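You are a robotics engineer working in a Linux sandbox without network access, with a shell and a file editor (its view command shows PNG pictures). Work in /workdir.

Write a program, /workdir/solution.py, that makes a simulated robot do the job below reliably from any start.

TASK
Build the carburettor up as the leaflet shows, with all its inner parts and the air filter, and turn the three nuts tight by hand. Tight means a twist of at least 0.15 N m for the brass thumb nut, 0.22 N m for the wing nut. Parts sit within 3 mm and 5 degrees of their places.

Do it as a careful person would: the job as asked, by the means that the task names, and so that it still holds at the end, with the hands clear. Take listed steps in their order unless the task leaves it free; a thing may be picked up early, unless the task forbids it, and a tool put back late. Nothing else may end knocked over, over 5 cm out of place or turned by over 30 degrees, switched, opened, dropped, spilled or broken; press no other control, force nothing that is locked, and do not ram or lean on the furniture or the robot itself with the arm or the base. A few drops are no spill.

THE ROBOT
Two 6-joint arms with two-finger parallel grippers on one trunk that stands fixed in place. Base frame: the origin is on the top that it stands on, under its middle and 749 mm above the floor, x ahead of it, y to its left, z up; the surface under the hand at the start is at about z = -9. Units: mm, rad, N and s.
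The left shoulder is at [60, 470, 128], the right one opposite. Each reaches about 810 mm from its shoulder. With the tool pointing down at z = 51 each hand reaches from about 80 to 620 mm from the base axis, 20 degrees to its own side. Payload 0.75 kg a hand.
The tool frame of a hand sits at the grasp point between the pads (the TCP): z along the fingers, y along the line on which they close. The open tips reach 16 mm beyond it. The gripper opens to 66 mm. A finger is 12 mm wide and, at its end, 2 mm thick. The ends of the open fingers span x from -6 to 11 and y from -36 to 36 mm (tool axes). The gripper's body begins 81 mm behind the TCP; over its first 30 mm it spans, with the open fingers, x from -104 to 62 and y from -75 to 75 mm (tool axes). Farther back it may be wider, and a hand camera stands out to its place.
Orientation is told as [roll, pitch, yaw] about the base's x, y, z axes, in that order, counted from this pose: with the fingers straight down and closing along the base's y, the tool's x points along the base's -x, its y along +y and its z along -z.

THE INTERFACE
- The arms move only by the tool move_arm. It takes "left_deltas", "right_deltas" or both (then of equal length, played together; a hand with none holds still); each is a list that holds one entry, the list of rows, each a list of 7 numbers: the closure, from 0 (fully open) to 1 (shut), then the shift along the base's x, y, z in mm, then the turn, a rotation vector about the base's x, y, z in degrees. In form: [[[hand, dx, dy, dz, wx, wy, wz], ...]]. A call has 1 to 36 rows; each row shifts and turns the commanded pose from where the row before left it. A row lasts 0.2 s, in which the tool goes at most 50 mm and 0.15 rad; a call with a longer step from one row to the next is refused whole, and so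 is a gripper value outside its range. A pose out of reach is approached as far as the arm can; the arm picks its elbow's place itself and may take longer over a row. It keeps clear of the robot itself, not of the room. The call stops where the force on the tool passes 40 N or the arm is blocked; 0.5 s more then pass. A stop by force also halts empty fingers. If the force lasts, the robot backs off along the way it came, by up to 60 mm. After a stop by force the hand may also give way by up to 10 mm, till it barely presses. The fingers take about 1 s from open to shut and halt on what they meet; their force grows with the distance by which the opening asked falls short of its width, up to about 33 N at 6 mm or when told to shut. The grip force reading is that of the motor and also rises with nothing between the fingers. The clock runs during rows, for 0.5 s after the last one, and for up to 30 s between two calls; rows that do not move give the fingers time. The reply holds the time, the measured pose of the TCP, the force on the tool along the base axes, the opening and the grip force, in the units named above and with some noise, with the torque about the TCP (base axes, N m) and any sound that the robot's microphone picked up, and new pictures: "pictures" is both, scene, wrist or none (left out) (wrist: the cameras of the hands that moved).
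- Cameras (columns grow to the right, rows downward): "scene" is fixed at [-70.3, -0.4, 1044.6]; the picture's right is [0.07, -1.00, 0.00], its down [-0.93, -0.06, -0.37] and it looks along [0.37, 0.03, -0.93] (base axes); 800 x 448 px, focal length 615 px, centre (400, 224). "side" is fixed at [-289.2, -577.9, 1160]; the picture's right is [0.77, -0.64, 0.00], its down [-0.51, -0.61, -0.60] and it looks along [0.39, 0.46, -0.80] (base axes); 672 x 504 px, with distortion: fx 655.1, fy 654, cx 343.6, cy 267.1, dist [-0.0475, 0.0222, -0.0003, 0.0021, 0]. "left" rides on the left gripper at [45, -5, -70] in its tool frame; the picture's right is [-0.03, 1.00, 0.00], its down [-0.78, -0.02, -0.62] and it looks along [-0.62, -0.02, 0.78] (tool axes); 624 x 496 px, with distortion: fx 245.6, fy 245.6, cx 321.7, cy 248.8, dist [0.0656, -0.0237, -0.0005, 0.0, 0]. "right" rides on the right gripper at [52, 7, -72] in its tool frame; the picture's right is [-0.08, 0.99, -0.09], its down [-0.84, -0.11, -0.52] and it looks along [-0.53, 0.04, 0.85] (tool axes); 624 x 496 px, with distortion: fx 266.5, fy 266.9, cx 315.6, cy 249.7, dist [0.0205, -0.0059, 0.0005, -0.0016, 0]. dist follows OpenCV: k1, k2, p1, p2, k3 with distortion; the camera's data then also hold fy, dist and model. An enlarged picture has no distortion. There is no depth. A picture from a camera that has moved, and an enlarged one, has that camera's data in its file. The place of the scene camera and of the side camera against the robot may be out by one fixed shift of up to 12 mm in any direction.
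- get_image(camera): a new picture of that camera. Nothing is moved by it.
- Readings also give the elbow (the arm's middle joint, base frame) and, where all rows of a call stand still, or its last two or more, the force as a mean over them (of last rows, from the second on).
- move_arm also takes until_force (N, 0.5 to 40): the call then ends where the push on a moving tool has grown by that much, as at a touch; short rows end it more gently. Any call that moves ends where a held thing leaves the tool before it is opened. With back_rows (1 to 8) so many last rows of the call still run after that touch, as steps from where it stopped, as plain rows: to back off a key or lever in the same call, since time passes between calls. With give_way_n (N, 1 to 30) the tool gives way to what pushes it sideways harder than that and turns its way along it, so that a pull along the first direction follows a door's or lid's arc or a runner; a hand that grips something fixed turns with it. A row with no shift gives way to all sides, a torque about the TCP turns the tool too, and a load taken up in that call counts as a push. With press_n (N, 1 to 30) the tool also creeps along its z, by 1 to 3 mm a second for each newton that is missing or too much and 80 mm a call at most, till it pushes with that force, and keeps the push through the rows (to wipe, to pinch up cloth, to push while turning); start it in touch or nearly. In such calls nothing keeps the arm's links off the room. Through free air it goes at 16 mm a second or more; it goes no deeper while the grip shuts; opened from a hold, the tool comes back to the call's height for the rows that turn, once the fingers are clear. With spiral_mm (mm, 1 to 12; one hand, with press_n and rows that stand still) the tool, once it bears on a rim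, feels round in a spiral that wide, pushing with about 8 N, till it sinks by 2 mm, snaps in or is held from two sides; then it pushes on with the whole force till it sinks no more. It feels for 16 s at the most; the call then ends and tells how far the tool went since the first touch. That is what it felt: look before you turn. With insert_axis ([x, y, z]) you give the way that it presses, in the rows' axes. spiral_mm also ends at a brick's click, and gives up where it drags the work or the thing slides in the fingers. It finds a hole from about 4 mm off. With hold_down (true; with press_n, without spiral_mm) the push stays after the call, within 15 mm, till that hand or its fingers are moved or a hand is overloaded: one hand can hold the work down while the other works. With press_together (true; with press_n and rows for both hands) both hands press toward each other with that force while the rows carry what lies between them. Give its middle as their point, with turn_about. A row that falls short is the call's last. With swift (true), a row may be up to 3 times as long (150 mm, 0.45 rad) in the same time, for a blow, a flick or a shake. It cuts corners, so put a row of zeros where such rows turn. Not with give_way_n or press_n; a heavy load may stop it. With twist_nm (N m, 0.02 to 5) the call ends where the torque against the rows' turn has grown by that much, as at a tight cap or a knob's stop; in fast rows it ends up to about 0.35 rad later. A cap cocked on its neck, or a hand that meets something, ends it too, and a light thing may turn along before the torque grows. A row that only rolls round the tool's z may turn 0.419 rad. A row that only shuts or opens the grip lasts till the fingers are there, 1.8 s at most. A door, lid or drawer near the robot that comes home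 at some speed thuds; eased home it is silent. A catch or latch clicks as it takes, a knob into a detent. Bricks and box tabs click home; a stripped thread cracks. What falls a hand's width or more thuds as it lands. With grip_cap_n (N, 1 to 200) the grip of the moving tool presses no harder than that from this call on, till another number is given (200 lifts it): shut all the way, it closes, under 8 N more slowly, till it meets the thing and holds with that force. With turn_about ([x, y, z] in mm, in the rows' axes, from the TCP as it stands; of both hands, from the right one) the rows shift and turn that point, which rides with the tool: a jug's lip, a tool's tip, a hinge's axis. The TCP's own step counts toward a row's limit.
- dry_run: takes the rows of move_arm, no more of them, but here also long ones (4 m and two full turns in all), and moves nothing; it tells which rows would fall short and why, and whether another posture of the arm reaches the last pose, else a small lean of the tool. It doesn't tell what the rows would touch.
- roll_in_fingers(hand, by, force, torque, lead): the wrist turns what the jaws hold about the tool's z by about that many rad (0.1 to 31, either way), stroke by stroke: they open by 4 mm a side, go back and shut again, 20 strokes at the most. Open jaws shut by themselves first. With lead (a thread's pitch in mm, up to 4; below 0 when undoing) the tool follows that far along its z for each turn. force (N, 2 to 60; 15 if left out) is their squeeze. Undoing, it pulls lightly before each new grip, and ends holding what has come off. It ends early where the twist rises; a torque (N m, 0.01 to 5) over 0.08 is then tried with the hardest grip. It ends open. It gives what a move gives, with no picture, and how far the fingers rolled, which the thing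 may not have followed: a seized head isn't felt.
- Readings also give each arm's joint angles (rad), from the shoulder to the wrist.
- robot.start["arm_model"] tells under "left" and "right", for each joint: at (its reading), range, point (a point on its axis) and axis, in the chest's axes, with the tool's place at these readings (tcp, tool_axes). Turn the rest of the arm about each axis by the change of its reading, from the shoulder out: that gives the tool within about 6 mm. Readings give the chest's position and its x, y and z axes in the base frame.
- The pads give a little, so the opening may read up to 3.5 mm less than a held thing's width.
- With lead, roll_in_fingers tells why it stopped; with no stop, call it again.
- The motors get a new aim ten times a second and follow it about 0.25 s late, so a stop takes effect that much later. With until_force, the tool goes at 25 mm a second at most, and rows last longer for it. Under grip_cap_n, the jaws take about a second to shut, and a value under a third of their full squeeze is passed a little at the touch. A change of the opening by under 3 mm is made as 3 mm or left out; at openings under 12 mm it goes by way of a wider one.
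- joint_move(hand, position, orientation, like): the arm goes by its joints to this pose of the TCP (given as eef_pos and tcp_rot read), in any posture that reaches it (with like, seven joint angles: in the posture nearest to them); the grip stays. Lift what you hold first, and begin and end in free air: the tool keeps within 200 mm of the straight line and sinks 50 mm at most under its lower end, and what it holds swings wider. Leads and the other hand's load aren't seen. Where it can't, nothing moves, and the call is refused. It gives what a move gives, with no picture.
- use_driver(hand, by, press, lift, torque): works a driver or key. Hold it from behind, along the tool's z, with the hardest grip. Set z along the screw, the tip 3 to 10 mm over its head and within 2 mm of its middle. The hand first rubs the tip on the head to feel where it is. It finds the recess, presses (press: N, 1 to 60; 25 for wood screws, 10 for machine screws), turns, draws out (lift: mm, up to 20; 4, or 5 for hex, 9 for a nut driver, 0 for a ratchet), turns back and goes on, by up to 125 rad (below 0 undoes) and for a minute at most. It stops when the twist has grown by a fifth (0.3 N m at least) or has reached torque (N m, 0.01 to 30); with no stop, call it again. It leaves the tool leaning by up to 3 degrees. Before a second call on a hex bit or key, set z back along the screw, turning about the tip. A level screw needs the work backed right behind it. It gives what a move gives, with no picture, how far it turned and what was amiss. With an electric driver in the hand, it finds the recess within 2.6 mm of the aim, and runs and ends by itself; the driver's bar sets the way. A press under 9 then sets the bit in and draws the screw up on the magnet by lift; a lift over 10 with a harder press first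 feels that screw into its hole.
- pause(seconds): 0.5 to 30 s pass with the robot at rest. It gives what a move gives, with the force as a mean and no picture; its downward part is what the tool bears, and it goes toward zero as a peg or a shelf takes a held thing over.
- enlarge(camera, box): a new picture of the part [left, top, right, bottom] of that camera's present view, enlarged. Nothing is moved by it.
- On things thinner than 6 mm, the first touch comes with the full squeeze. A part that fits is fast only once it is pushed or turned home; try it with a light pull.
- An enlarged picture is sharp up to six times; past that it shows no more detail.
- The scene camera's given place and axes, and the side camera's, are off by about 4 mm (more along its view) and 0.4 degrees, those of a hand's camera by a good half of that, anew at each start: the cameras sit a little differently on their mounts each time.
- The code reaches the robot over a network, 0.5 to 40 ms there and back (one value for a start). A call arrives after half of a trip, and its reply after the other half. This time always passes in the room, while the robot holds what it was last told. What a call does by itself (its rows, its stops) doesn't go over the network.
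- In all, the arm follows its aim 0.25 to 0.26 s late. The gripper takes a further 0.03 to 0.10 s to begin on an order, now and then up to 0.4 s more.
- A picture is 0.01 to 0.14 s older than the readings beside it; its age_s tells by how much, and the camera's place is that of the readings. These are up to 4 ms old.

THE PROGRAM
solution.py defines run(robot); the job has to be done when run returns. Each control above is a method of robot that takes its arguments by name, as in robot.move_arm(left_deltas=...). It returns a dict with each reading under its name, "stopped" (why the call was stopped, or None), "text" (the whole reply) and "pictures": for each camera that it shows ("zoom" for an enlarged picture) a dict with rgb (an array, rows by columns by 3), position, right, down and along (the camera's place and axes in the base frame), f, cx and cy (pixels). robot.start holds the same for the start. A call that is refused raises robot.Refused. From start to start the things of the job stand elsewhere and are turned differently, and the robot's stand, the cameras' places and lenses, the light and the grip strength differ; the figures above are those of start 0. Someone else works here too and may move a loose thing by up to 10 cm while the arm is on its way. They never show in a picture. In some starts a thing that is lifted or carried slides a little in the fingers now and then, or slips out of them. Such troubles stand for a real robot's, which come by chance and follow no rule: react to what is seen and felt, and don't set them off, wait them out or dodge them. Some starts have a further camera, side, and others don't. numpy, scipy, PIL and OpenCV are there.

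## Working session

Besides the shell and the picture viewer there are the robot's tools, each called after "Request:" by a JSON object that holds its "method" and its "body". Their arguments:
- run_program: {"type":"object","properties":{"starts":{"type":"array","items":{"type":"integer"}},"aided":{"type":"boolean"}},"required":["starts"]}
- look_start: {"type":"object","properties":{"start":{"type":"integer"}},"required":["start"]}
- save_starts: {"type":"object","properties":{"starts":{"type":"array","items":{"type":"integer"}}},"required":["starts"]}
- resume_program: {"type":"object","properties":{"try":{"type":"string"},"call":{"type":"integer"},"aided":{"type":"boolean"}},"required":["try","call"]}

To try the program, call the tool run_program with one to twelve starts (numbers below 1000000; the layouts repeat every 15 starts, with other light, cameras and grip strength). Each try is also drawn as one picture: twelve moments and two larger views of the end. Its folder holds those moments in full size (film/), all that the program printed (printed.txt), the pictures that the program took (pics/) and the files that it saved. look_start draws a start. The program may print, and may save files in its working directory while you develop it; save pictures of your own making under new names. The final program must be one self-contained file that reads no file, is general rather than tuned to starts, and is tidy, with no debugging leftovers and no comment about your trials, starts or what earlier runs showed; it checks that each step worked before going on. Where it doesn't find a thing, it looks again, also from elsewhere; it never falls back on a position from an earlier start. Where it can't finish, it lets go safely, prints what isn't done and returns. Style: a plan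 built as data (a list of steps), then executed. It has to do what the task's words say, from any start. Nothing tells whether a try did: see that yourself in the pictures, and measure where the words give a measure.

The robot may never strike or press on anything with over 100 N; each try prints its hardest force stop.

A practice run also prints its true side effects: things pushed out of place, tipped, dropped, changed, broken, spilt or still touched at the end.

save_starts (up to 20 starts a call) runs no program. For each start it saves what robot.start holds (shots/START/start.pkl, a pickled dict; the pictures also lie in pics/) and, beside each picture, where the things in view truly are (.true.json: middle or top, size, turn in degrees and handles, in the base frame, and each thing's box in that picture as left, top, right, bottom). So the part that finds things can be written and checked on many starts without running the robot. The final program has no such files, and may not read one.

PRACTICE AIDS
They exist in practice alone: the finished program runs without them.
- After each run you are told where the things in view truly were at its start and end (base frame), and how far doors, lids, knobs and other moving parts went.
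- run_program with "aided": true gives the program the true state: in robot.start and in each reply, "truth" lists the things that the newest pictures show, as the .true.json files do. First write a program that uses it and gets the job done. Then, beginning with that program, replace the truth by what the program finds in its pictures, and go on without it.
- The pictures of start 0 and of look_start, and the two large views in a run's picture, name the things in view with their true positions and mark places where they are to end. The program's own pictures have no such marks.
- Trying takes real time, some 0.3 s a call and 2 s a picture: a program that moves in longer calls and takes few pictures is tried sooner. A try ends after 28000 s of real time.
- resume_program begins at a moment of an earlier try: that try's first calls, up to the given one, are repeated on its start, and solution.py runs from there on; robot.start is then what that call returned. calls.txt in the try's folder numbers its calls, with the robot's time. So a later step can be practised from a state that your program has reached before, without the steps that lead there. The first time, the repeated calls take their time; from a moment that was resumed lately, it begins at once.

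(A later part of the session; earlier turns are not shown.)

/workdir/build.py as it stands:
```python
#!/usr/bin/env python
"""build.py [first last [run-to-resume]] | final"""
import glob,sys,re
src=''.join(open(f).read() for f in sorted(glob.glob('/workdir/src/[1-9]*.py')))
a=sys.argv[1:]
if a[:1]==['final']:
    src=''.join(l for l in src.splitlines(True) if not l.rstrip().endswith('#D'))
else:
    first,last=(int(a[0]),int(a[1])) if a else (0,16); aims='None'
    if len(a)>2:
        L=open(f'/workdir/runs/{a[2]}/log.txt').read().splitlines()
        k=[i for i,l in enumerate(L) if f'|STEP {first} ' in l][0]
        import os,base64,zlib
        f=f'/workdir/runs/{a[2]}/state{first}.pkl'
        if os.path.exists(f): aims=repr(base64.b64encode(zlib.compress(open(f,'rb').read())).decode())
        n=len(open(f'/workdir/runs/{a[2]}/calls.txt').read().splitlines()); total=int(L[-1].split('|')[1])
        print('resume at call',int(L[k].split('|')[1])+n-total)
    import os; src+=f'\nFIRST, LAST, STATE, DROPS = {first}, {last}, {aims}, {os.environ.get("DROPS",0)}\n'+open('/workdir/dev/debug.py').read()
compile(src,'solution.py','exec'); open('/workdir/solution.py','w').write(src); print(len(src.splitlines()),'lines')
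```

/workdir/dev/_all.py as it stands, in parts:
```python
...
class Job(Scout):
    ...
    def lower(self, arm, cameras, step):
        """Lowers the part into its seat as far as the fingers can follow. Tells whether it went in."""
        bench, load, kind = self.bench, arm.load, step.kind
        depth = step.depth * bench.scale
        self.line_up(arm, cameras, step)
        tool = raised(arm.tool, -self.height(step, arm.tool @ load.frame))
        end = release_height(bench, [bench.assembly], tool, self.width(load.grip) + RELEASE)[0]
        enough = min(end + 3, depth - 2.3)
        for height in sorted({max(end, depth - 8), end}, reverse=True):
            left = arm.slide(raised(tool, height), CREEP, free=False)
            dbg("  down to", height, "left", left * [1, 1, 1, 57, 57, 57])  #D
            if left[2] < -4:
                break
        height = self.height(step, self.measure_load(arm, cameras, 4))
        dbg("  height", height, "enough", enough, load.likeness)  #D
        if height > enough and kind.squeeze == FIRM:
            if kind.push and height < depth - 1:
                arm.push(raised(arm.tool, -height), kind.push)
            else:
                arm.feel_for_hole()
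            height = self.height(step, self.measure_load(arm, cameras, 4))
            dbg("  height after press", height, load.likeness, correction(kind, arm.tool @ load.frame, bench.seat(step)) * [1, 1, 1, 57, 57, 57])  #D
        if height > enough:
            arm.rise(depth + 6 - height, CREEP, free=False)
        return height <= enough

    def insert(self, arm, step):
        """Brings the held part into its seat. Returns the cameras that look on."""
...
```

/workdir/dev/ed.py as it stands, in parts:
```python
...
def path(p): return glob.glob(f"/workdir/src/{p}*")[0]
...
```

```bash
cd /workdir && python - <<'E'
import sys; sys.path.insert(0,'/workdir/dev'); from ed import *
sub('50','''        short = [int(row) for row in re.findall(r"\\d+", text.partition("fall short:")[2].partition("(")[0])]
''','''        listed = text.partition("fall short:")[2].partition("(")[0] if "robot's body" in text else ""
        short = map(int, re.findall(r"\\d+", listed))
''')
sub('80',"        enough = min(end + 3, depth - 2.3)","        enough = min(max(end + 3, depth - 5 if end > 6 else 0), depth - 2.3)")
E
wc -l /tmp/r.txt; sed 's/ | 1[23]: plan thumb nut inf; put down at \[[^]]*\] lean 0.0 hand [0-9.]*//g' /tmp/r.txt | cut -c1-150 | tail -12;  (timeout 400 python dev/sim.py 14 1 > /tmp/a.txt 2>&1 &  timeout 400 python dev/sim.py 10 12 > /tmp/b.txt 2>&1; wait); cat /tmp/a.txt /tmp/b.txt | cut -c1-200; ./build.py 0 15
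```

```text
30 /tmp/r.txt
r19 [237. 151.] -111 53s 1451 11: tilt 36 h 0.0
r20 [215.  35.] -120 44s 1413 13: plan thumb nut inf; put down at [369.95 66.52 17.65] lean 0.0 hand 28.0
r21 [234. 124.] -111 62s 1442 11: tilt 36 h 0.0
r22 [229. -30.] -122 25s 1450 
r23 [270. 106.] -127 64s 1370 11: tilt 36 h 0.0
r24 [310. -58.] -81 49s 1424 2: tilt 28 h 0.0 | 4: tilt 44 h 0.0 | 16: plan wing nut inf; put down at [ 94.3 -135.88 12.56] lean 0.0 hand 28.0
r25 [227. 116.] -119 46s 1425 10: tilt 28 h 18.0 | 11: tilt 36 h 0.0 | 15: tilt 28 h 0.0
r26 [284. 123.] -93 46s 1466 11: tilt 36 h 0.0 | 15: tilt 36 h 0.0 | 16: plan wing nut inf; put down at [ 90.49 180.57 15.23] lean 0.0 hand 36.0
r27 [227. 108.] -111 39s 1346 11: tilt 28 h 0.0 | 15: tilt 28 h 0.0
r28 [301. -62.] -67 52s 1478 2: tilt 28 h 0.0 | 4: tilt 28 h 0.0 | 5: tilt 28 h 0.0 | 8: tilt 28 h 0.0 | 16: plan wing nut inf; put down at [101.29 86
r29 [233.  15.] -127 55s 1327 13: plan thumb nut inf; put down at [399.36 39.38 22.41] lean 0.0 hand 28.0
r30 [293.  73.] -81 69s 1516 12: plan thumb nut inf; put down at [145. -45. 16.8] lean 0.0 hand 0.0 | 15: tilt 28 h 0.0
14 [156. 163.] -128 53s 1726 lllllrrrrr | 8: tilt 36 h 0.0 | 11: tilt 44 h 0.0 | 12: plan thumb nut inf; put down at [240.04 41.06 24.19] lean 0.0 hand 20.0 | 13: plan thumb nut inf; put down at [265.
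1 [200. 115.] -103 40s 1370 lllllrrrrr | 8: tilt 36 h 0.0 | 11: tilt 28 h 0.0 | 13: plan thumb nut inf; put down at [307.99 -3.7 19.65] lean 0.0 hand 20.0
10 [258.  92.] -86 77s 1443 lllllrrrrr | 11: tilt 28 h 0.0 | 12: plan thumb nut inf; put down at [145. -45. 18.24] lean 0.0 hand 0.0 | 13: plan thumb nut inf; put down at [144.59 -47.14 18.97] lean 0.
12 [263.  33.] -97 51s 1261 lllllrrrrr | 13: plan thumb nut inf; put down at [143.71 -46.75 21.92] lean 0.0 hand 10.0
2462 lines
```

Request:
{"method": "run_program", "body": {"starts": [128,129,130,131,132,133,134,125], "aided": true}}

```text
start 128: the program ran to its end; ended at 1893 s after 1157 calls; force stops 0; side effects: none; picture: runs/028_start128/film.png
truly, at the start (base frame, mm): brass emulsion tube middle [213.0, 313.0, 14.0], turned -90.0 degrees; brass emulsion tube middle [213.0, 279.0, 14.0], turned -90.0 degrees; pump spring middle [214.0, 243.0, 4.0], turned -90.0 degrees; pump plunger middle [214.0, 207.0, 6.0], turned -90.0 degrees; fuel strainer middle [92.0, 273.0, 10.0], turned -121.0 degrees; grey choke tube middle [370.0, 113.0, 7.0], turned -69.0 degrees; grey choke tube middle [168.0, 152.0, 7.0], turned -71.0 degrees; booster venturi middle [268.0, 340.0, 0.0], turned -89.0 degrees; booster venturi middle [298.0, 427.0, 0.0], turned -88.0 degrees; brass float middle [398.0, 217.0, 7.0], turned -60.0 degrees; green gasket middle [240.0, -125.0, 4.0], turned -90.0 degrees; top cover middle [198.0, -305.0, 29.0], turned -56.0 degrees; filter element middle [410.0, 362.0, 11.0], turned -125.0 degrees; filter lid middle [433.0, -88.0, 1.0], turned -83.0 degrees; brass thumb nut middle [335.0, -178.0, 2.0], turned -82.0 degrees; brass thumb nut middle [364.0, -217.0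, 2.0], turned -70.0 degrees
truly, at the end (base frame, mm): brass emulsion tube middle [269.0, 72.0, 54.0], turned -45.0 degrees; brass emulsion tube middle [269.0, 49.0, 54.0], turned -18.0 degrees; pump spring middle [260.0, 10.0, 44.0], turned -69.0 degrees; pump plunger middle [260.0, 11.0, 61.0], turned -91.0 degrees; fuel strainer middle [259.0, 112.0, 53.0], turned -91.0 degrees; grey choke tube middle [244.0, 82.0, 50.0], turned 3.0 degrees; grey choke tube middle [244.0, 39.0, 50.0], turned -55.0 degrees; booster venturi middle [245.0, 39.0, 67.0], turned -90.0 degrees; booster venturi middle [244.0, 83.0, 67.0], turned 151.0 degrees; brass float middle [296.0, 61.0, 51.0], turned -90.0 degrees; green gasket middle [268.0, 61.0, 62.0], turned -90.0 degrees; top cover middle [251.0, 61.0, 98.0], turned -90.0 degrees; filter element middle [244.0, 61.0, 96.0], turned -154.0 degrees; filter lid middle [245.0, 61.0, 119.0], turned -35.0 degrees; brass thumb nut middle [301.0, 7.0, 83.0], turned 14.0 degrees; brass thumb nut middle [300.0, 115.0, 83.0], turned -2.0 degrees
Trouble: the choke tube is not where it was.

start 129: the program ran to its end; ended at 1802 s after 1054 calls; force stops 0; side effects: none; picture: runs/028_start129/film.png
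truly, at the start (base frame, mm): brass emulsion tube middle [257.0, 283.0, 20.0], turned -96.0 degrees; brass emulsion tube middle [254.0, 248.0, 20.0], turned -96.0 degrees; pump spring middle [249.0, 211.0, 10.0], turned -96.0 degrees; pump plunger middle [245.0, 174.0, 12.0], turned -96.0 degrees; fuel strainer middle [249.0, 394.0, 16.0], turned -62.0 degrees; grey choke tube middle [392.0, 45.0, 13.0], turned -86.0 degrees; grey choke tube middle [306.0, 151.0, 13.0], turned -112.0 degrees; booster venturi middle [324.0, 257.0, 6.0], turned -87.0 degrees; booster venturi middle [339.0, 391.0, 6.0], turned -92.0 degrees; brass float middle [417.0, 150.0, 13.0], turned -70.0 degrees; green gasket middle [200.0, -154.0, 10.0], turned -99.0 degrees; top cover middle [219.0, -353.0, 35.0], turned -74.0 degrees; filter element middle [424.0, 271.0, 17.0], turned -97.0 degrees; filter lid middle [370.0, -166.0, 7.0], turned -89.0 degrees; brass thumb nut middle [406.0, -285.0, 8.0], turned -104.0 degrees; brass thumb nut middle [471.0, -279.0, 8.0], turned -104.0 degrees
truly, at the end (base frame, mm): brass emulsion tube middle [285.0, 35.0, 61.0], turned 98.0 degrees; brass emulsion tube middle [282.0, 12.0, 61.0], turned 159.0 degrees; pump spring middle [268.0, -27.0, 51.0], turned -155.0 degrees; pump plunger middle [268.0, -27.0, 69.0], turned -113.0 degrees; fuel strainer middle [279.0, 76.0, 61.0], turned -158.0 degrees; grey choke tube middle [256.0, 4.0, 58.0], turned -79.0 degrees; grey choke tube middle [261.0, 48.0, 58.0], turned -139.0 degrees; booster venturi middle [261.0, 48.0, 75.0], turned 143.0 degrees; booster venturi middle [256.0, 3.0, 75.0], turned 141.0 degrees; brass float middle [311.0, 20.0, 58.0], turned -96.0 degrees; green gasket middle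 [282.0, 24.0, 69.0], turned -96.0 degrees; top cover middle [265.0, 25.0, 107.0], turned -96.0 degrees; filter element middle [258.0, 26.0, 105.0], turned -114.0 degrees; filter lid middle [258.0, 27.0, 128.0], turned -45.0 degrees; brass thumb nut middle [309.0, -35.0, 91.0], turned 176.0 degrees; brass thumb nut middle [321.0, 75.0, 91.0], turned 126.0 degrees
Trouble: the top cover is not where it was.

start 130: the program ran to its end; ended at 1758 s after 1064 calls; force stops 0; side effects: none; picture: runs/028_start130/film.png
truly, at the start (base frame, mm): brass emulsion tube middle [184.0, 343.0, 13.0], turned -86.0 degrees; brass emulsion tube middle [186.0, 308.0, 13.0], turned -86.0 degrees; pump spring middle [188.0, 271.0, 2.0], turned -86.0 degrees; pump plunger middle [191.0, 234.0, 5.0], turned -86.0 degrees; fuel strainer middle [50.0, 327.0, 8.0], turned -96.0 degrees; grey choke tube middle [267.0, 229.0, 5.0], turned -101.0 degrees; grey choke tube middle [388.0, 220.0, 5.0], turned -92.0 degrees; booster venturi middle [262.0, 308.0, -2.0], turned -86.0 degrees; booster venturi middle [271.0, 361.0, -2.0], turned -82.0 degrees; brass float middle [328.0, 265.0, 6.0], turned -101.0 degrees; green gasket middle [236.0, -94.0, 2.0], turned -86.0 degrees; top cover middle [208.0, -297.0, 28.0], turned -69.0 degrees; filter element middle [380.0, 396.0, 9.0], turned -75.0 degrees; filter lid middle [372.0, -70.0, -1.0], turned -83.0 degrees; brass thumb nut middle [313.0, -220.0, 0.0], turned -83.0 degrees; brass thumb nut middle [470.0, -122.0, 0.0], turned -104.0 degrees
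truly, at the end (base frame, mm): brass emulsion tube middle [254.0, 104.0, 54.0], turned -26.0 degrees; brass emulsion tube middle [255.0, 81.0, 54.0], turned -160.0 degrees; pump spring middle [248.0, 40.0, 43.0], turned -75.0 degrees; pump plunger middle [248.0, 40.0, 61.0], turned -86.0 degrees; fuel strainer middle [241.0, 144.0, 53.0], turned -106.0 degrees; grey choke tube middle [231.0, 69.0, 50.0], turned -56.0 degrees; grey choke tube middle [228.0, 113.0, 50.0], turned -41.0 degrees; booster venturi middle [228.0, 113.0, 67.0], turned -86.0 degrees; booster venturi middle [231.0, 69.0, 67.0], turned -86.0 degrees; brass float middle [282.0, 95.0, 51.0], turned -86.0 degrees; green gasket middle [254.0, 93.0, 62.0], turned -86.0 degrees; top cover middle [236.0, 92.0, 99.0], turned -86.0 degrees; filter element middle [229.0, 92.0, 97.0], turned -115.0 degrees; filter lid middle [229.0, 91.0, 120.0], turned -23.0 degrees; brass thumb nut middle [290.0, 40.0, 83.0], turned -125.0 degrees; brass thumb nut middle [283.0, 151.0, 83.0], turned -121.0 degrees

start 131: the program ran to its end; ended at 1237 s after 726 calls; force stops 0; side effects: none; picture: runs/028_start131/film.png
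truly, at the start (base frame, mm): brass emulsion tube middle [193.0, 238.0, 15.0], turned -84.0 degrees; brass emulsion tube middle [196.0, 204.0, 15.0], turned -84.0 degrees; pump spring middle [200.0, 167.0, 5.0], turned -84.0 degrees; pump plunger middle [204.0, 130.0, 7.0], turned -84.0 degrees; fuel strainer middle [93.0, 240.0, 11.0], turned -52.0 degrees; grey choke tube middle [401.0, 11.0, 8.0], turned -75.0 degrees; grey choke tube middle [251.0, 164.0, 8.0], turned -80.0 degrees; booster venturi middle [274.0, 243.0, 1.0], turned -79.0 degrees; booster venturi middle [229.0, 315.0, 1.0], turned -94.0 degrees; brass float middle [365.0, 111.0, 8.0], turned -96.0 degrees; green gasket middle [263.0, -196.0, 5.0], turned -84.0 degrees; top cover middle [247.0, -377.0, 30.0], turned -118.0 degrees; filter element middle [387.0, 259.0, 12.0], turned -92.0 degrees; filter lid middle [444.0, -144.0, 2.0], turned -80.0 degrees; brass thumb nut middle [415.0, -251.0, 2.0], turned -66.0 degrees; brass thumb nut middle [419.0, -334.0, 2.0], turned -52.0 degrees
truly, at the end (base frame, mm): brass emulsion tube middle [273.0, 3.0, 56.0], turned 106.0 degrees; brass emulsion tube middle [275.0, -21.0, 56.0], turned -6.0 degrees; pump spring middle [270.0, -61.0, 46.0], turned -87.0 degrees; pump plunger middle [204.0, 130.0, 7.0], turned -84.0 degrees; fuel strainer middle [93.0, 240.0, 11.0], turned -52.0 degrees; grey choke tube middle [251.0, -34.0, 53.0], turned -11.0 degrees; grey choke tube middle [246.0, 11.0, 53.0], turned -60.0 degrees; booster venturi middle [246.0, 11.0, 70.0], turned -84.0 degrees; booster venturi middle [251.0, -35.0, 70.0], turned -84.0 degrees; brass float middle [365.0, 111.0, 8.0], turned -96.0 degrees; green gasket middle [263.0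, -196.0, 5.0], turned -84.0 degrees; top cover middle [247.0, -377.0, 30.0], turned -118.0 degrees; filter element middle [387.0, 259.0, 12.0], turned -92.0 degrees; filter lid middle [444.0, -144.0, 2.0], turned -80.0 degrees; brass thumb nut middle [415.0, -251.0, 2.0], turned -66.0 degrees; brass thumb nut middle [419.0, -334.0, 2.0], turned -52.0 degrees
Trouble: the left arm did not get there (stopped in row 1 (left hand): the held thing left the tool; the commanded pose is now the measured one).
Trouble: the pump spring is not seen in its seat.
Trouble: no hand can bring the pump spring to its seat.
Trouble: no hand can bring the pump spring to its seat.
Not done: pump spring, pump plunger, fuel strainer, float, gasket, top cover, thumb nut, thumb nut, filter element, filter lid, wing nut.

start 132: the program ran to its end; ended at 1148 s after 643 calls; force stops 0; side effects: none; picture: runs/028_start132/film.png
truly, at the start (base frame, mm): brass emulsion tube middle [240.0, 294.0, 15.0], turned -97.0 degrees; brass emulsion tube middle [237.0, 260.0, 15.0], turned -97.0 degrees; pump spring middle [232.0, 225.0, 5.0], turned -97.0 degrees; pump plunger middle [228.0, 189.0, 8.0], turned -97.0 degrees; fuel strainer middle [240.0, 377.0, 11.0], turned -76.0 degrees; grey choke tube middle [317.0, 162.0, 8.0], turned -96.0 degrees; grey choke tube middle [287.0, 222.0, 8.0], turned -95.0 degrees; booster venturi middle [186.0, 346.0, 1.0], turned -111.0 degrees; booster venturi middle [311.0, 305.0, 1.0], turned -86.0 degrees; brass float middle [439.0, 72.0, 9.0], turned -99.0 degrees; green gasket middle [214.0, -144.0, 6.0], turned -97.0 degrees; top cover middle [178.0, -309.0, 30.0], turned -81.0 degrees; filter element middle [404.0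, 278.0, 12.0], turned -93.0 degrees; filter lid middle [351.0, -134.0, 2.0], turned -93.0 degrees; brass thumb nut middle [374.0, -232.0, 3.0], turned -108.0 degrees; brass thumb nut middle [474.0, -201.0, 3.0], turned -69.0 degrees
truly, at the end (base frame, mm): brass emulsion tube middle [266.0, 48.0, 55.0], turned -40.0 degrees; brass emulsion tube middle [264.0, 25.0, 55.0], turned -8.0 degrees; pump spring middle [251.0, -12.0, 45.0], turned -64.0 degrees; pump plunger middle [228.0, 189.0, 8.0], turned -97.0 degrees; fuel strainer middle [240.0, 377.0, 11.0], turned -76.0 degrees; grey choke tube middle [243.0, 61.0, 52.0], turned -88.0 degrees; grey choke tube middle [238.0, 18.0, 52.0], turned -49.0 degrees; booster venturi middle [238.0, 18.0, 68.0], turned -96.0 degrees; booster venturi middle [243.0, 61.0, 68.0], turned -96.0 degrees; brass float middle [439.0, 72.0, 9.0], turned -99.0 degrees; green gasket middle [214.0, -144.0, 6.0], turned -97.0 degrees; top cover middle [178.0, -309.0, 30.0], turned -81.0 degrees; filter element middle [404.0, 278.0, 12.0], turned -93.0 degrees; filter lid middle [351.0, -134.0, 2.0], turned -93.0 degrees; brass thumb nut middle [374.0, -232.0, 3.0], turned -108.0 degrees; brass thumb nut middle [474.0, -201.0, 3.0], turned -69.0 degrees
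Trouble: the pump spring is not seen in its seat.
Trouble: no hand can bring the pump spring to its seat.
Trouble: no hand can bring the pump spring to its seat.
Not done: pump spring, pump plunger, fuel strainer, float, gasket, top cover, thumb nut, thumb nut, filter element, filter lid, wing nut.

start 133: the program ran to its end; ended at 886 s after 511 calls; force stops 0; side effects: none; picture: runs/028_start133/film.png
truly, at the start (base frame, mm): brass emulsion tube middle [240.0, 201.0, 18.0], turned -92.0 degrees; brass emulsion tube middle [238.0, 166.0, 18.0], turned -92.0 degrees; pump spring middle [237.0, 129.0, 8.0], turned -92.0 degrees; pump plunger middle [235.0, 92.0, 10.0], turned -92.0 degrees; fuel strainer middle [289.0, 322.0, 14.0], turned -107.0 degrees; grey choke tube middle [398.0, -16.0, 11.0], turned -82.0 degrees; grey choke tube middle [320.0, 136.0, 11.0], turned -91.0 degrees; booster venturi middle [181.0, 221.0, 3.0], turned -63.0 degrees; booster venturi middle [314.0, 268.0, 3.0], turned -119.0 degrees; brass float middle [424.0, 69.0, 11.0], turned -123.0 degrees; green gasket middle [245.0, -239.0, 8.0], turned -92.0 degrees; top cover middle [247.0, -410.0, 33.0], turned -98.0 degrees; filter element middle [419.0, 197.0, 15.0], turned -98.0 degrees; filter lid middle [426.0, -153.0, 4.0], turned -93.0 degrees; brass thumb nut middle [369.0, -352.0, 5.0], turned -110.0 degrees; brass thumb nut middle [435.0, -305.0, 5.0], turned -64.0 degrees
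truly, at the end (base frame, mm): brass emulsion tube middle [284.0, -43.0, 59.0], turned 125.0 degrees; brass emulsion tube middle [283.0, -67.0, 59.0], turned 14.0 degrees; pump spring middle [271.0, -106.0, 49.0], turned -136.0 degrees; pump plunger middle [235.0, 92.0, 10.0], turned -92.0 degrees; fuel strainer middle [289.0, 322.0, 14.0], turned -107.0 degrees; grey choke tube middle [259.0, -32.0, 56.0], turned -135.0 degrees; grey choke tube middle [257.0, -77.0, 56.0], turned -97.0 degrees; booster venturi middle [259.0, -32.0, 73.0], turned -93.0 degrees; booster venturi middle [257.0, -77.0, 73.0], turned 146.0 degrees; brass float middle [424.0, 69.0, 11.0], turned -123.0 degrees; green gasket middle [245.0, -239.0, 8.0], turned -92.0 degrees; top cover middle [247.0, -410.0, 33.0], turned -98.0 degrees; filter element middle [419.0, 197.0, 15.0], turned -98.0 degrees; filter lid middle [426.0, -153.0, 4.0], turned -93.0 degrees; brass thumb nut middle [369.0, -352.0, 5.0], turned -110.0 degrees; brass thumb nut middle [435.0, -305.0, 5.0], turned -64.0 degrees
Trouble: the choke tube does not go in.
Trouble: the fingers missed the pump spring.
Trouble: the pump spring is not seen in its seat.
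Trouble: no hand can bring the pump spring to its seat.
Not done: pump spring, pump plunger, fuel strainer, float, gasket, top cover, thumb nut, thumb nut, filter element, filter lid, wing nut.

start 134: the program ran to its end; ended at 1631 s after 957 calls; force stops 0; side effects: none; picture: runs/028_start134/film.png
truly, at the start (base frame, mm): brass emulsion tube middle [271.0, 396.0, 16.0], turned -129.0 degrees; brass emulsion tube middle [249.0, 369.0, 16.0], turned -129.0 degrees; pump spring middle [226.0, 340.0, 6.0], turned -129.0 degrees; pump plunger middle [203.0, 311.0, 9.0], turned -129.0 degrees; fuel strainer middle [176.0, 443.0, 12.0], turned -156.0 degrees; grey choke tube middle [131.0, 267.0, 9.0], turned -152.0 degrees; grey choke tube middle [285.0, 276.0, 9.0], turned -125.0 degrees; booster venturi middle [355.0, 350.0, 2.0], turned -148.0 degrees; booster venturi middle [407.0, 404.0, 2.0], turned -94.0 degrees; brass float middle [309.0, 195.0, 9.0], turned -151.0 degrees; green gasket middle [-75.0, 126.0, -5.0], turned -136.0 degrees; top cover middle [-91.0, -108.0, 31.0], turned -137.0 degrees; filter element middle [458.0, 253.0, 13.0], turned -129.0 degrees; filter lid middle [166.0, -24.0, 3.0], turned -98.0 degrees; brass thumb nut middle [163.0, -176.0, 4.0], turned -136.0 degrees; brass thumb nut middle [89.0, -175.0, 4.0], turned -124.0 degrees
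truly, at the end (base frame, mm): brass emulsion tube middle [161.0, 173.0, 57.0], turned -97.0 degrees; brass emulsion tube middle [147.0, 155.0, 57.0], turned -54.0 degrees; pump spring middle [115.0, 129.0, 47.0], turned -127.0 degrees; pump plunger middle [114.0, 129.0, 65.0], turned -124.0 degrees; fuel strainer middle [178.0, 209.0, 56.0], turned -168.0 degrees; grey choke tube middle [121.0, 162.0, 54.0], turned 169.0 degrees; grey choke tube middle [148.0, 197.0, 54.0], turned -58.0 degrees; booster venturi middle [148.0, 197.0, 70.0], turned 111.0 degrees; booster venturi middle [121.0, 163.0, 70.0], turned 111.0 degrees; brass float middle [175.0, 147.0, 54.0], turned -128.0 degrees; green gasket middle [153.0, 165.0, 65.0], turned -129.0 degrees; top cover middle [139.0, 176.0, 102.0], turned -128.0 degrees; filter element middle [135.0, 180.0, 101.0], turned -164.0 degrees; filter lid middle [134.0, 179.0, 123.0], turned -92.0 degrees; brass thumb nut middle [145.0, 101.0, 86.0], turned 81.0 degrees; brass thumb nut middle [214.0, 187.0, 86.0], turned 41.0 degrees

start 125: the program ran to its end; ended at 1650 s after 1021 calls; force stops 0; side effects: none; picture: runs/028_start125/film.png
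truly, at the start (base frame, mm): brass emulsion tube middle [257.0, 306.0, 20.0], turned -97.0 degrees; brass emulsion tube middle [253.0, 273.0, 20.0], turned -97.0 degrees; pump spring middle [249.0, 237.0, 10.0], turned -97.0 degrees; pump plunger middle [244.0, 202.0, 12.0], turned -97.0 degrees; fuel strainer middle [148.0, 377.0, 15.0], turned -124.0 degrees; grey choke tube middle [379.0, 66.0, 13.0], turned -69.0 degrees; grey choke tube middle [301.0, 188.0, 13.0], turned -82.0 degrees; booster venturi middle [310.0, 328.0, 6.0], turned -97.0 degrees; booster venturi middle [190.0, 352.0, 6.0], turned -100.0 degrees; brass float middle [402.0, 159.0, 13.0], turned -76.0 degrees; green gasket middle [227.0, -131.0, 10.0], turned -99.0 degrees; top cover middle [199.0, -334.0, 34.0], turned -80.0 degrees; filter element middle [411.0, 278.0, 16.0], turned -97.0 degrees; filter lid middle [370.0, -124.0, 6.0], turned -99.0 degrees; brass thumb nut middle [418.0, -222.0, 7.0], turned -83.0 degrees; brass thumb nut middle [337.0, -317.0, 7.0], turned -117.0 degrees
truly, at the end (base frame, mm): brass emulsion tube middle [280.0, 60.0, 59.0], turned -97.0 degrees; brass emulsion tube middle [277.0, 38.0, 59.0], turned -52.0 degrees; pump spring middle [264.0, 1.0, 49.0], turned -158.0 degrees; pump plunger middle [264.0, 1.0, 66.0], turned -157.0 degrees; fuel strainer middle [276.0, 100.0, 58.0], turned -27.0 degrees; grey choke tube middle [258.0, 73.0, 56.0], turned 37.0 degrees; grey choke tube middle [252.0, 31.0, 56.0], turned -79.0 degrees; booster venturi middle [258.0, 73.0, 72.0], turned -97.0 degrees; booster venturi middle [252.0, 31.0, 72.0], turned -97.0 degrees; brass float middle [304.0, 45.0, 56.0], turned -96.0 degrees; green gasket middle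 [278.0, 49.0, 67.0], turned -98.0 degrees; top cover middle [261.0, 52.0, 103.0], turned -97.0 degrees; filter element middle [254.0, 52.0, 101.0], turned -100.0 degrees; filter lid middle [255.0, 53.0, 123.0], turned -61.0 degrees; brass thumb nut middle [316.0, 98.0, 88.0], turned -29.0 degrees; brass thumb nut middle [303.0, -8.0, 88.0], turned -126.0 degrees
```

```bash
cd /workdir && ls && wc -l src/* && cat src/80_job.py
```

```text
build.py
dev
ev
exp.py
lg
m.py
pics
runs
sh.py
shots
solution.py
src
src_bak1
src_bak2
src_bak3
start0
tm.py
v
   104 src/10_geometry.py
    50 src/15_kinematics.py
   231 src/20_shapes.py
   112 src/25_parts.py
   230 src/30_vision.py
    95 src/35_search.py
   116 src/40_calibration.py
   240 src/50_arm.py
   274 src/60_bench.py
   273 src/70_planning.py
   154 src/75_scout.py
   429 src/80_job.py
    38 src/90_plan.py
  2346 total
# ---------------------------------------------------------------------------------------------
# The job: taking each part and seating it
# ---------------------------------------------------------------------------------------------

TRIES = 6
TRIES = 3  #D
SEEN = 0.38
THREAD_START = 4.0
WRIST_END = 2.7


@dataclass
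class Step:
    """A part, its seat on another part, and how deep it goes in from where it begins to enter."""
    kind: Kind
    on: Kind
    seat: np.ndarray
    depth: float


def correction(kind, goal, frame):
    """The least change that makes a part at frame look as it would at goal."""
    lean = turn_between(frame[:3, 2], goal[:3, 2])
    spin = yaw_of(inverse(nudged(frame, np.r_[0, 0, 0, lean])) @ goal)
    spin = 0 if kind.turns == ROUND else wrap(spin * kind.turns) / kind.turns
    return np.r_[goal[:3, 3] - frame[:3, 3], lean + spin * goal[:3, 2]]


class Job(Scout):
    def __init__(self, robot):
        super().__init__(robot)
        self.last_seen, self.has_fallen = None, False

    def lose(self, thing, fallen=True):
        """Notes that a part is no longer where it was."""
        self.bench.loose = [one for one in self.bench.loose if one is not thing]
        self.last_seen, self.has_fallen = thing.frame, fallen

    def width(self, grip):
        return grip.width * self.bench.scale

    def height(self, step, frame):
        return frame[2, 3] - self.bench.seat(step)[2, 3]

    def still_holds(self, arm):
        arm.read(self.robot.pause(seconds=1.5))
        return arm.holds(self.width(arm.load.grip))

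    # Taking a part

    def find(self, step):
        """A loose part for the step: the one that went astray, else the one that is best known."""
        bench = self.bench
        near, self.last_seen = self.last_seen, None
        known = sorted((one for one in bench.loose if one.kind is step.kind), key=attrgetter("likeness"))
        while near is None and known:
            thing = known.pop()
            if thing.likeness > SURE or self.confirm(thing):
                return thing
            bench.loose.remove(thing)
        thing = self.search(step, near, fallen=near is not None and self.has_fallen)
        bench.loose.append(replace(thing, likeness=IN_USE))
        return bench.loose[-1]

    def inspect(self, arm, thing, radius):
        """Measures a loose thing with a hand's camera, and tells whether it is there."""
        bench, solid = self.bench, self.bench.solid(thing.kind)
        picture = bench.look(arm.side, bench.middle(thing), solid.radius + radius + 8)
        others = [(bench.solid(one.kind), one.frame) for one in bench.loose if one.kind is RACK]
        frames = spun(thing.frame, thing.kind, min(0.8, 0.6 * radius / solid.radius))
        found = locate(solid, frames, [picture], radius, [radius, radius, 1.5, 0.02, 0.02, 0.3],
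                       others + [bench.assembly], step=max(1.0, radius / 10))
        dbg_pic(picture, [(solid, found.frame)], f"inspect {thing.kind.name} {found.support:.2f} {difference(found.frame, thing.frame) * [1, 1, 1, 57, 57, 57]}")  #D
        if found.support > 0.4:
            thing.frame = found.frame
        return found.support > 0.4

    def pick(self, thing, arm, grip, tool):
        bench, kind = self.bench, thing.kind
        width, hover = self.width(grip), hover_height(bench, thing, tool)
        bench.failed_grasps.append(tool)
        arm.closure = max(0.0, 1 - (width + 30) / WIDE_OPEN)
        self.go(arm, above(arm, tool, hover + 25), tool)
        for radius, height in (12, hover - 8), (3, 0):
            before = thing.frame
            if not self.inspect(arm, thing, radius):
                self.lose(thing, fallen=thing.likeness == IN_USE)
                raise Mishap(f"the {kind.name} is not where it was")
            tool = nudged(before, correction(kind, thing.frame, before)) @ inverse(before) @ tool
            if height and clearance(bench, bench.things(), [above(arm, tool, height)], arm.gap) > 3:
                arm.settle(above(arm, tool, height), 1.5)
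        arm.open_to(opening(bench, thing, grip, [tool, above(arm, tool, hover / 2)])[1])
        arm.settle(tool, 0.5)
        dbg("  at grip", arm.side, apply(inverse(arm.tool), tool[:3, 3]), level=2)  #D
        bench.loose.remove(thing)
        arm.load = Thing(kind, inverse(arm.tool) @ thing.frame, grip=grip)
        arm.shut(kind.squeeze)
        dbg("  shut", arm.gap, "of", width)  #D
        if not arm.holds(width):
            raise Mishap(f"the fingers missed the {kind.name}")
        arm.slide(above(arm, arm.tool, 25 if thing.frame[2, 3] < bench.level + 30 else 40))
        bench.failed_grasps.clear()

    def put_down(self, arm, places):
        """Sets the held part on the bench, at the best of these places."""
        bench, load = self.bench, arm.load
        tool = plan_stopover(bench, places, arm, load.grip, inverse(load.frame))[1]
        if tool is None:
            raise Mishap(f"there is no place to put the {load.kind.name} down")
        dbg("  put down at", tool[:3, 3], "lean", lean_of(tool @ load.frame) / DEG, "hand", lean_of(tool @ FINGERS_DOWN) / DEG)  #D
        self.go(arm, raised(tool, 40), tool)
        arm.slide(raised(tool, 12))
        arm.slide(raised(tool, -3), CREEP, free=False)
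        thing = Thing(load.kind, arm.tool @ load.frame, IN_USE)
        if lean_of(thing.frame) < 5 * DEG:
            thing.frame = upright(*thing.frame[:2, 3], bench.level, yaw_of(thing.frame))
            bench.loose.append(thing)
        else:
            self.lose(thing)
        self.let_go(arm)

    def let_go(self, arm):
        load, arm.load = arm.load, None
        height = hover_height(self.bench, Thing(load.kind, arm.tool @ load.frame), arm.tool)
        arm.relax()
        arm.open_to(max(self.width(load.grip), arm.gap) + RELEASE)
        arm.rise(height)
        arm.open_to(WIDE_OPEN)

    def fetch(self, step):
        """Gets the step's part into a hand that can seat it, if need be by way of the bench.

        Returns that arm, or None if the part turns out to have fallen into its seat.
        """
        bench, seating = self.bench, partial(plan_place, self.bench, step)
        for _ in range(4):
            arm, places = next((one for one in bench.arms.values() if one.load), None), None
            if not arm:
                thing = self.find(step)
                if not step.kind.twist and self.sits(step, thing):
                    return None
                plan = plan_grasp(bench, thing, seating)[1]
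                if not plan:
                    places = stopovers(bench, step, toppled=lean_of(thing.frame) > 0.3)
                    plan = plan_grasp(bench, thing, partial(plan_stopover, bench, places))[1]
                if not plan:
                    self.lose(thing)
                    break
                arm = plan[0]
                self.pick(thing, *plan)
                dbg_drop(self, arm, step, "lift")  #D
            if arm.load.likeness and seating(arm, arm.load.grip, inverse(arm.load.frame))[0] < NEVER:
                return arm
            self.put_down(arm, places or stopovers(bench, step, toppled=arm.load.frame[2, 2] > -0.85))
        raise Mishap(f"no hand can bring the {step.kind.name} to its seat")

    # Seating a part

    def post_watcher(self, arm, point, tools):
        """Has the other hand look at the point from the side, clear of these poses of the tool."""
        bench, watcher = self.bench, self.bench.other(arm)
        obstacles = bench.obstacles(watcher) + [(BULK, tool) for tool in tools]
        heading = heading_to(watcher.side, point)
        options = [(abs(turn) + back / 100 + up / 100 - tilt, viewpoint(point, heading + turn, back, up, tilt))
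                   for turn in (0, 0.3, -0.3, 0.6, -0.6) for back in (250, 280, 310, 350)
                   for up in (120, 160) for tilt in (0.1, 0.35, 0.6)]
        ahead = apply(inverse(bench.camera_frame(watcher.side)), point)
        if norm(ahead[:2]) < 0.3 * ahead[2] and ahead[2] < 380:
            options.append((0, watcher.tool))
        cost, tool = cheapest([(cost + strain(watcher.side, tool), tool) for cost, tool in options],
                              lambda tool: crowding(clearance(bench, obstacles, [tool], WIDE_OPEN) - 20, 20))
        dbg("  watcher", cost, tool[:3, 3] if cost < NEVER else "", level=2)  #D
        with suppress(Mishap):
            if cost < NEVER:
                if norm(difference(tool, watcher.tool)) > 1:
                    watcher.closure = 0.0
                    travel(bench, watcher, tool)
                return [arm.side, watcher.side]
        self.park(watcher)
        return [arm.side] + bench.fixed

    def measure_load(self, arm, cameras, radius):
        """Where the held part is, from pictures that show it together with the body."""
        bench, load = self.bench, arm.load
        solid, frame = bench.solid(load.kind), arm.tool @ load.frame
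        if not arm.holds(self.width(load.grip)):
            raise Mishap(f"the {load.kind.name} has left the fingers")
        pictures = bench.looks_at_body(cameras, frame[:3, 3], solid.radius + 25, [(solid, frame)])
        frame = arm.tool @ load.frame
        found = locate(solid, spun(frame, load.kind, 1.6 * radius / solid.radius), pictures, radius,
                       [radius] * 3 + [0.015 * radius] * 2 + [0.1], [bench.assembly], rise=radius, step=0.7)
        if found.support < 0.45:
            swung = [arm.tool @ pose((3, 0, 12), (0, angle, 0)) @ pose((-3, 0, -12)) @ load.frame
                     for angle, in lattice((0.4, 0.1))]
            found = max(found, locate(solid, swung, pictures, 10, [10] * 3 + [0.1] * 3, [bench.assembly], rise=12),
                        key=attrgetter("support"))
        for picture in pictures: dbg_pic(picture, [(solid, found.frame), bench.assembly], f"load {found.support:.2f} {difference(found.frame, frame) * [1, 1, 1, 57, 57, 57]}", level=2)  #D
        if found.support < 0.33:
            load.likeness = 0
            raise Mishap(f"the {load.kind.name} is not in the fingers as it was")
        load.frame, load.likeness = inverse(arm.tool) @ found.frame, found.support
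        return found.frame

    def line_up(self, arm, cameras, step):
        """Brings the held part just above its seat. Small corrections are damped more each time."""
        bench, kind = self.bench, step.kind
        for attempt in range(8):
            frame = self.measure_load(arm, cameras, 2 if attempt else 5)
            change = correction(kind, raised(bench.seat(step), step.depth * bench.scale + 4), frame)
            change[5] *= not kind.twist
            dbg("  line up", change * [1, 1, 1, 57, 57, 57], "support", arm.load.likeness)  #D
            aside = norm(change[:2]) + abs(change[5]) * bench.solid(kind).radius / kind.turns ** 2
            error = max(aside, abs(change[2]) / 5, 15 * norm(change[3:5]))
            gain = 1 if error > 2 else 1 / (1 + 0.4 * attempt)
            if gain * error < 0.3:
                break
            arm.settle(nudged(frame, gain * change) @ inverse(arm.load.frame), 0.25)

    def lower(self, arm, cameras, step):
        """Lowers the part into its seat as far as the fingers can follow. Tells whether it went in."""
        bench, load, kind = self.bench, arm.load, step.kind
        depth = step.depth * bench.scale
        self.line_up(arm, cameras, step)
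        tool = raised(arm.tool, -self.height(step, arm.tool @ load.frame))
        end = release_height(bench, [bench.assembly], tool, self.width(load.grip) + RELEASE)[0]
        enough = min(max(end + 3, depth - 5 if end > 6 else 0), depth - 2.3)
        for height in sorted({max(end, depth - 8), end}, reverse=True):
            left = arm.slide(raised(tool, height), CREEP, free=False)
            dbg("  down to", height, "left", left * [1, 1, 1, 57, 57, 57])  #D
            if left[2] < -4:
                break
        height = self.height(step, self.measure_load(arm, cameras, 4))
        dbg("  height", height, "enough", enough, load.likeness)  #D
        if height > enough and kind.squeeze == FIRM:
            if kind.push and height < depth - 1:
                arm.push(raised(arm.tool, -height), kind.push)
            else:
                arm.feel_for_hole()
            height = self.height(step, self.measure_load(arm, cameras, 4))
            dbg("  height after press", height, load.likeness, correction(kind, arm.tool @ load.frame, bench.seat(step)) * [1, 1, 1, 57, 57, 57])  #D
        if height > enough:
            arm.rise(depth + 6 - height, CREEP, free=False)
        return height <= enough

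    def insert(self, arm, step):
        """Brings the held part into its seat. Returns the cameras that look on."""
        bench, load = self.bench, arm.load
        seat = plan_place(bench, step, arm, load.grip, inverse(load.frame))[1]
        tool, depth = seat @ inverse(load.frame), step.depth * bench.scale
        tools = all_ways(tool, 8 if step.kind.twist else 1) + [raised(tool, depth + 40)]
        self.go(arm, raised(tool, depth + 35), *tools)
        cameras = self.post_watcher(arm, raised(seat, depth)[:3, 3], tools)
        try:
            arm.slide(raised(tool, depth + 16))
            dbg_drop(self, arm, step, "seat")  #D
            for _ in range(4):
                if (self.start_nut if step.kind.twist else self.lower)(arm, cameras, step):
                    return cameras
        except Mishap:
            if self.still_holds(arm):
                raise
            print(f"The {step.kind.name} has slipped out over its seat.")
            return cameras
        load.likeness = 0
        raise Mishap(f"the {step.kind.name} does not go in")

    def measure_seat(self, cameras, step, frames):
        """The part near these poses over its seat, and how it is off that seat."""
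        bench, solid, seat = self.bench, self.bench.solid(step.kind), self.bench.seat(step)
        pictures = bench.looks_at_body(cameras, raised(seat, step.depth)[:3, 3], solid.radius + 25, [(solid, seat)])
        found = max(locate(solid, frames, pictures, 1, [1, 1, 5, 0.05, 0.05, 0.1], [bench.assembly]),
                    fit(solid, bench.seat(step), pictures, [0.5, 0.5, 1, 0.03, 0.03, 0.1], 1, [bench.assembly]),
                    key=attrgetter("support"))
        off = correction(step.kind, found.frame, bench.seat(step))
        for picture in pictures: dbg_pic(picture, [(solid, found.frame)], f"seat {found.support:.2f} {off * [1, 1, 1, 57, 57, 57]}", level=1 + (picture is not pictures[0]))  #D
        return found, off

    def push_home(self, arm, kind, frame, height):
        """Presses on the top of a part with the tips of the shut fingers."""
        top = apply(frame, (0, 0, self.bench.solid(kind).skin[:, 2].max() + 4))
        start = arm.tool
        arm.shut(kind.squeeze)
        arm.settle(pose(top - apply(start, FINGERTIP)) @ start, 0.7)
        arm.push(raised(arm.tool, -4 - height), kind.push)
        arm.slide(start)
        arm.open_to(WIDE_OPEN)

    def sits(self, step, thing):
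        """Tells whether the thing is in the step's seat. If so, it is part of the assembly from now on."""
        bench, seat = self.bench, self.bench.seat(step)
        off = correction(step.kind, thing.frame, seat)
        if norm(off[:2]) > 3.5 or abs(off[2]) > 2.6 or norm(off[3:5 + (step.kind.turns == 1)]) > 4.5 * DEG:
            return False
        frame = inverse(bench.body) @ nudged(seat, off * (1, 1, 0, 0, 0, 1))
        bench.seated.append((step.kind, scaled(frame, 1 / bench.scale)))
        bench.loose = [one for one in bench.loose if one is not thing]
        return True

    def check_seat(self, arm, cameras, step):
        """Raises a Mishap unless the pictures show that the part sits."""
        kind, seat = step.kind, self.bench.seat(step)
        turns = ways_round(kind, 0.25) if kind.turns > 1 else [pose()]
        frames = [raised(seat, z) @ turn for z in np.arange(0, step.depth + 2, 2) for turn in turns]
        found, off = self.measure_seat(cameras, step, frames)
        for _ in range(2):
            if kind.push and found.support > SEEN and (off[2] > 1.2 or norm(off[3:5]) > 3 * DEG):
                self.push_home(arm, kind, found.frame, off[2])
                found, off = self.measure_seat(cameras, step, frames)
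        if found.support < SEEN or not self.sits(step, Thing(kind, found.frame)):
            self.lose(Thing(kind, raised(seat, step.depth + 15)))
            raise Mishap(f"the {kind.name} is not seen in its seat")

    # Turning a nut

    def start_nut(self, arm, cameras, step):
        """Sets the nut on its stud and gives it a first turn. A light pull tells whether it took."""
        top = step.depth * self.bench.scale
        arm.roll(-WRIST_END - arm.joints[5])
        self.line_up(arm, cameras, step)
        arm.rise(top - THREAD_START - 3 - self.height(step, arm.tool @ arm.load.frame), CREEP, free=False)
        height = self.height(step, self.measure_load(arm, cameras, 3))
        if height > top - 1.2:
            arm.feel_for_hole()
            arm.rise(-3, CREEP, free=False)
            height = self.height(step, self.measure_load(arm, cameras, 4))
        dbg("  on the stud", height - top, arm.load.likeness)  #D
        self.stroke(arm, step.kind.twist)
        arm.rise(7, CREEP, free=False)
        took = self.height(step, self.measure_load(arm, cameras, 5)) < min(height + 2, top - 1)
        dbg("  pulled", took, self.height(step, arm.tool @ arm.load.frame) - top, arm.load.likeness)  #D
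        if not took:
            arm.rise(5, CREEP, free=False)
        return took

    def stroke(self, arm, twist):
        """Turns the held nut as far as the wrist goes. Tells whether it took the twist."""
        torque = arm.roll(WRIST_END - arm.joints[5], 0.2, twist_nm=0.12)
        start = arm.tool
        dbg("  stroke", apply(inverse(self.bench.body), apply(arm.tool, (0, 0, 16))), arm.joints[5], arm.gap, "%.3f" % torque)  #D
        for _ in range(14):
            if arm.joints[5] > WRIST_END - 0.05 or norm(difference(arm.tool, start)[:2]) > 2:
                break
            torque = max(torque, arm.roll(0.06))
            dbg("    twist %.3f" % torque, arm.joints[5], difference(arm.tool, start)[:3], arm.gap)  #D
            if torque > twist + 0.09:
                break
        return torque > twist + 0.05

    def regrip(self, arm, cameras, step):
        """Lets the nut go, winds the wrist back and takes the nut again. Returns its height."""
        bench, load, kind = self.bench, arm.load, step.kind
        nut, seat = arm.tool @ load.frame, bench.seat(step)
        arm.relax()
        arm.open_to(2 * bench.solid(kind).skin[:, 0].max() + 11)
        arm.rise(7)
        arm.roll((WRIST_END + arm.joints[5]) % (2 * np.pi / kind.turns) - WRIST_END - arm.joints[5])
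        nut = upright(*seat[:2, 3], np.clip(nut[2, 3], seat[2, 3], seat[2, 3] + step.depth), yaw_of(nut))
        frames = [raised(nut, z) @ turn for z in (-3, -1.5, 0, 1.5, 3) for turn in ways_round(kind, 0.25)]
        found, off = self.measure_seat(cameras, step, frames)
        if found.support > SEEN:
            nut = upright(*seat[:2, 3], max(found.frame[2, 3], seat[2, 3]), yaw_of(found.frame))
        tools = [way @ next(holds(kind, bench.scale))[2] for way in all_ways(nut, kind.turns)]
        tool = min(tools, key=lambda one: (joints_for(arm.side, one)[5] + WRIST_END) % (2 * np.pi))
        arm.roll(arm.joints_at(tool)[5] - arm.joints[5])
        arm.settle(tool, 0.6)
        load.frame = inverse(arm.tool) @ nut
        arm.shut(FIRM)
        if not arm.holds(self.width(load.grip)):
            raise Mishap(f"the fingers missed the {kind.name}")
        return nut[2, 3] - seat[2, 3]

    def tighten(self, arm, cameras, step):
        """Runs the nut down its stud and turns it tight. One that binds early is first backed off."""
        mishaps = 0
        for _ in range(30):
            try:
                height = self.regrip(arm, cameras, step)
            except Mishap as mishap:
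                dbg("MISHAP", mishap)  #D
                mishaps += 1
                if mishaps > 3:
                    raise mishap
                continue
            if self.stroke(arm, step.kind.twist):
                if height < 3.5:
                    return
                arm.roll(-WRIST_END - arm.joints[5], 0.2)
        raise Mishap(f"the {step.kind.name} does not get tight")

    # The steps

    def recover(self):
        """After a mishap: notes a part that has left the fingers, and frees that hand."""
        for arm in self.bench.arms.values():
            if arm.load and not self.still_holds(arm):
                self.lose(Thing(arm.load.kind, arm.tool @ arm.load.frame))
                dbg("  lost at", self.last_seen[:3, 3], arm.gap)  #D
                with suppress(Mishap):
                    self.let_go(arm)

    def carry_out(self, step):
        """Tells whether the step could be done."""
        for _ in range(TRIES):
            try:
                if arm := self.fetch(step):
                    cameras = self.insert(arm, step)
                    if step.kind.twist:
                        self.tighten(arm, cameras, step)
                    self.let_go(arm)
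                    self.check_seat(arm, cameras, step)
                return True
            except Mishap as mishap:
                print(f"Trouble: {mishap}.")
                dbg("MISHAP", mishap)  #D
                self.recover()
        return False

    def clear_hands(self):
        """Stands a part that is still held on the bench, and takes both hands away."""
        bench = self.bench
        for arm in sorted(bench.arms.values(), key=lambda one: not one.load):
            with suppress(Mishap):
                if arm.load:
                    spots = bench.free_spots(bench.solid(arm.load.kind).radius + 10)
                    self.put_down(arm, [(norm(spot - arm.tool[:3, 3]), Thing(arm.load.kind, pose(spot, bench.body[:3, :3])))
                                        for spot in spots])
                self.park(arm)
```

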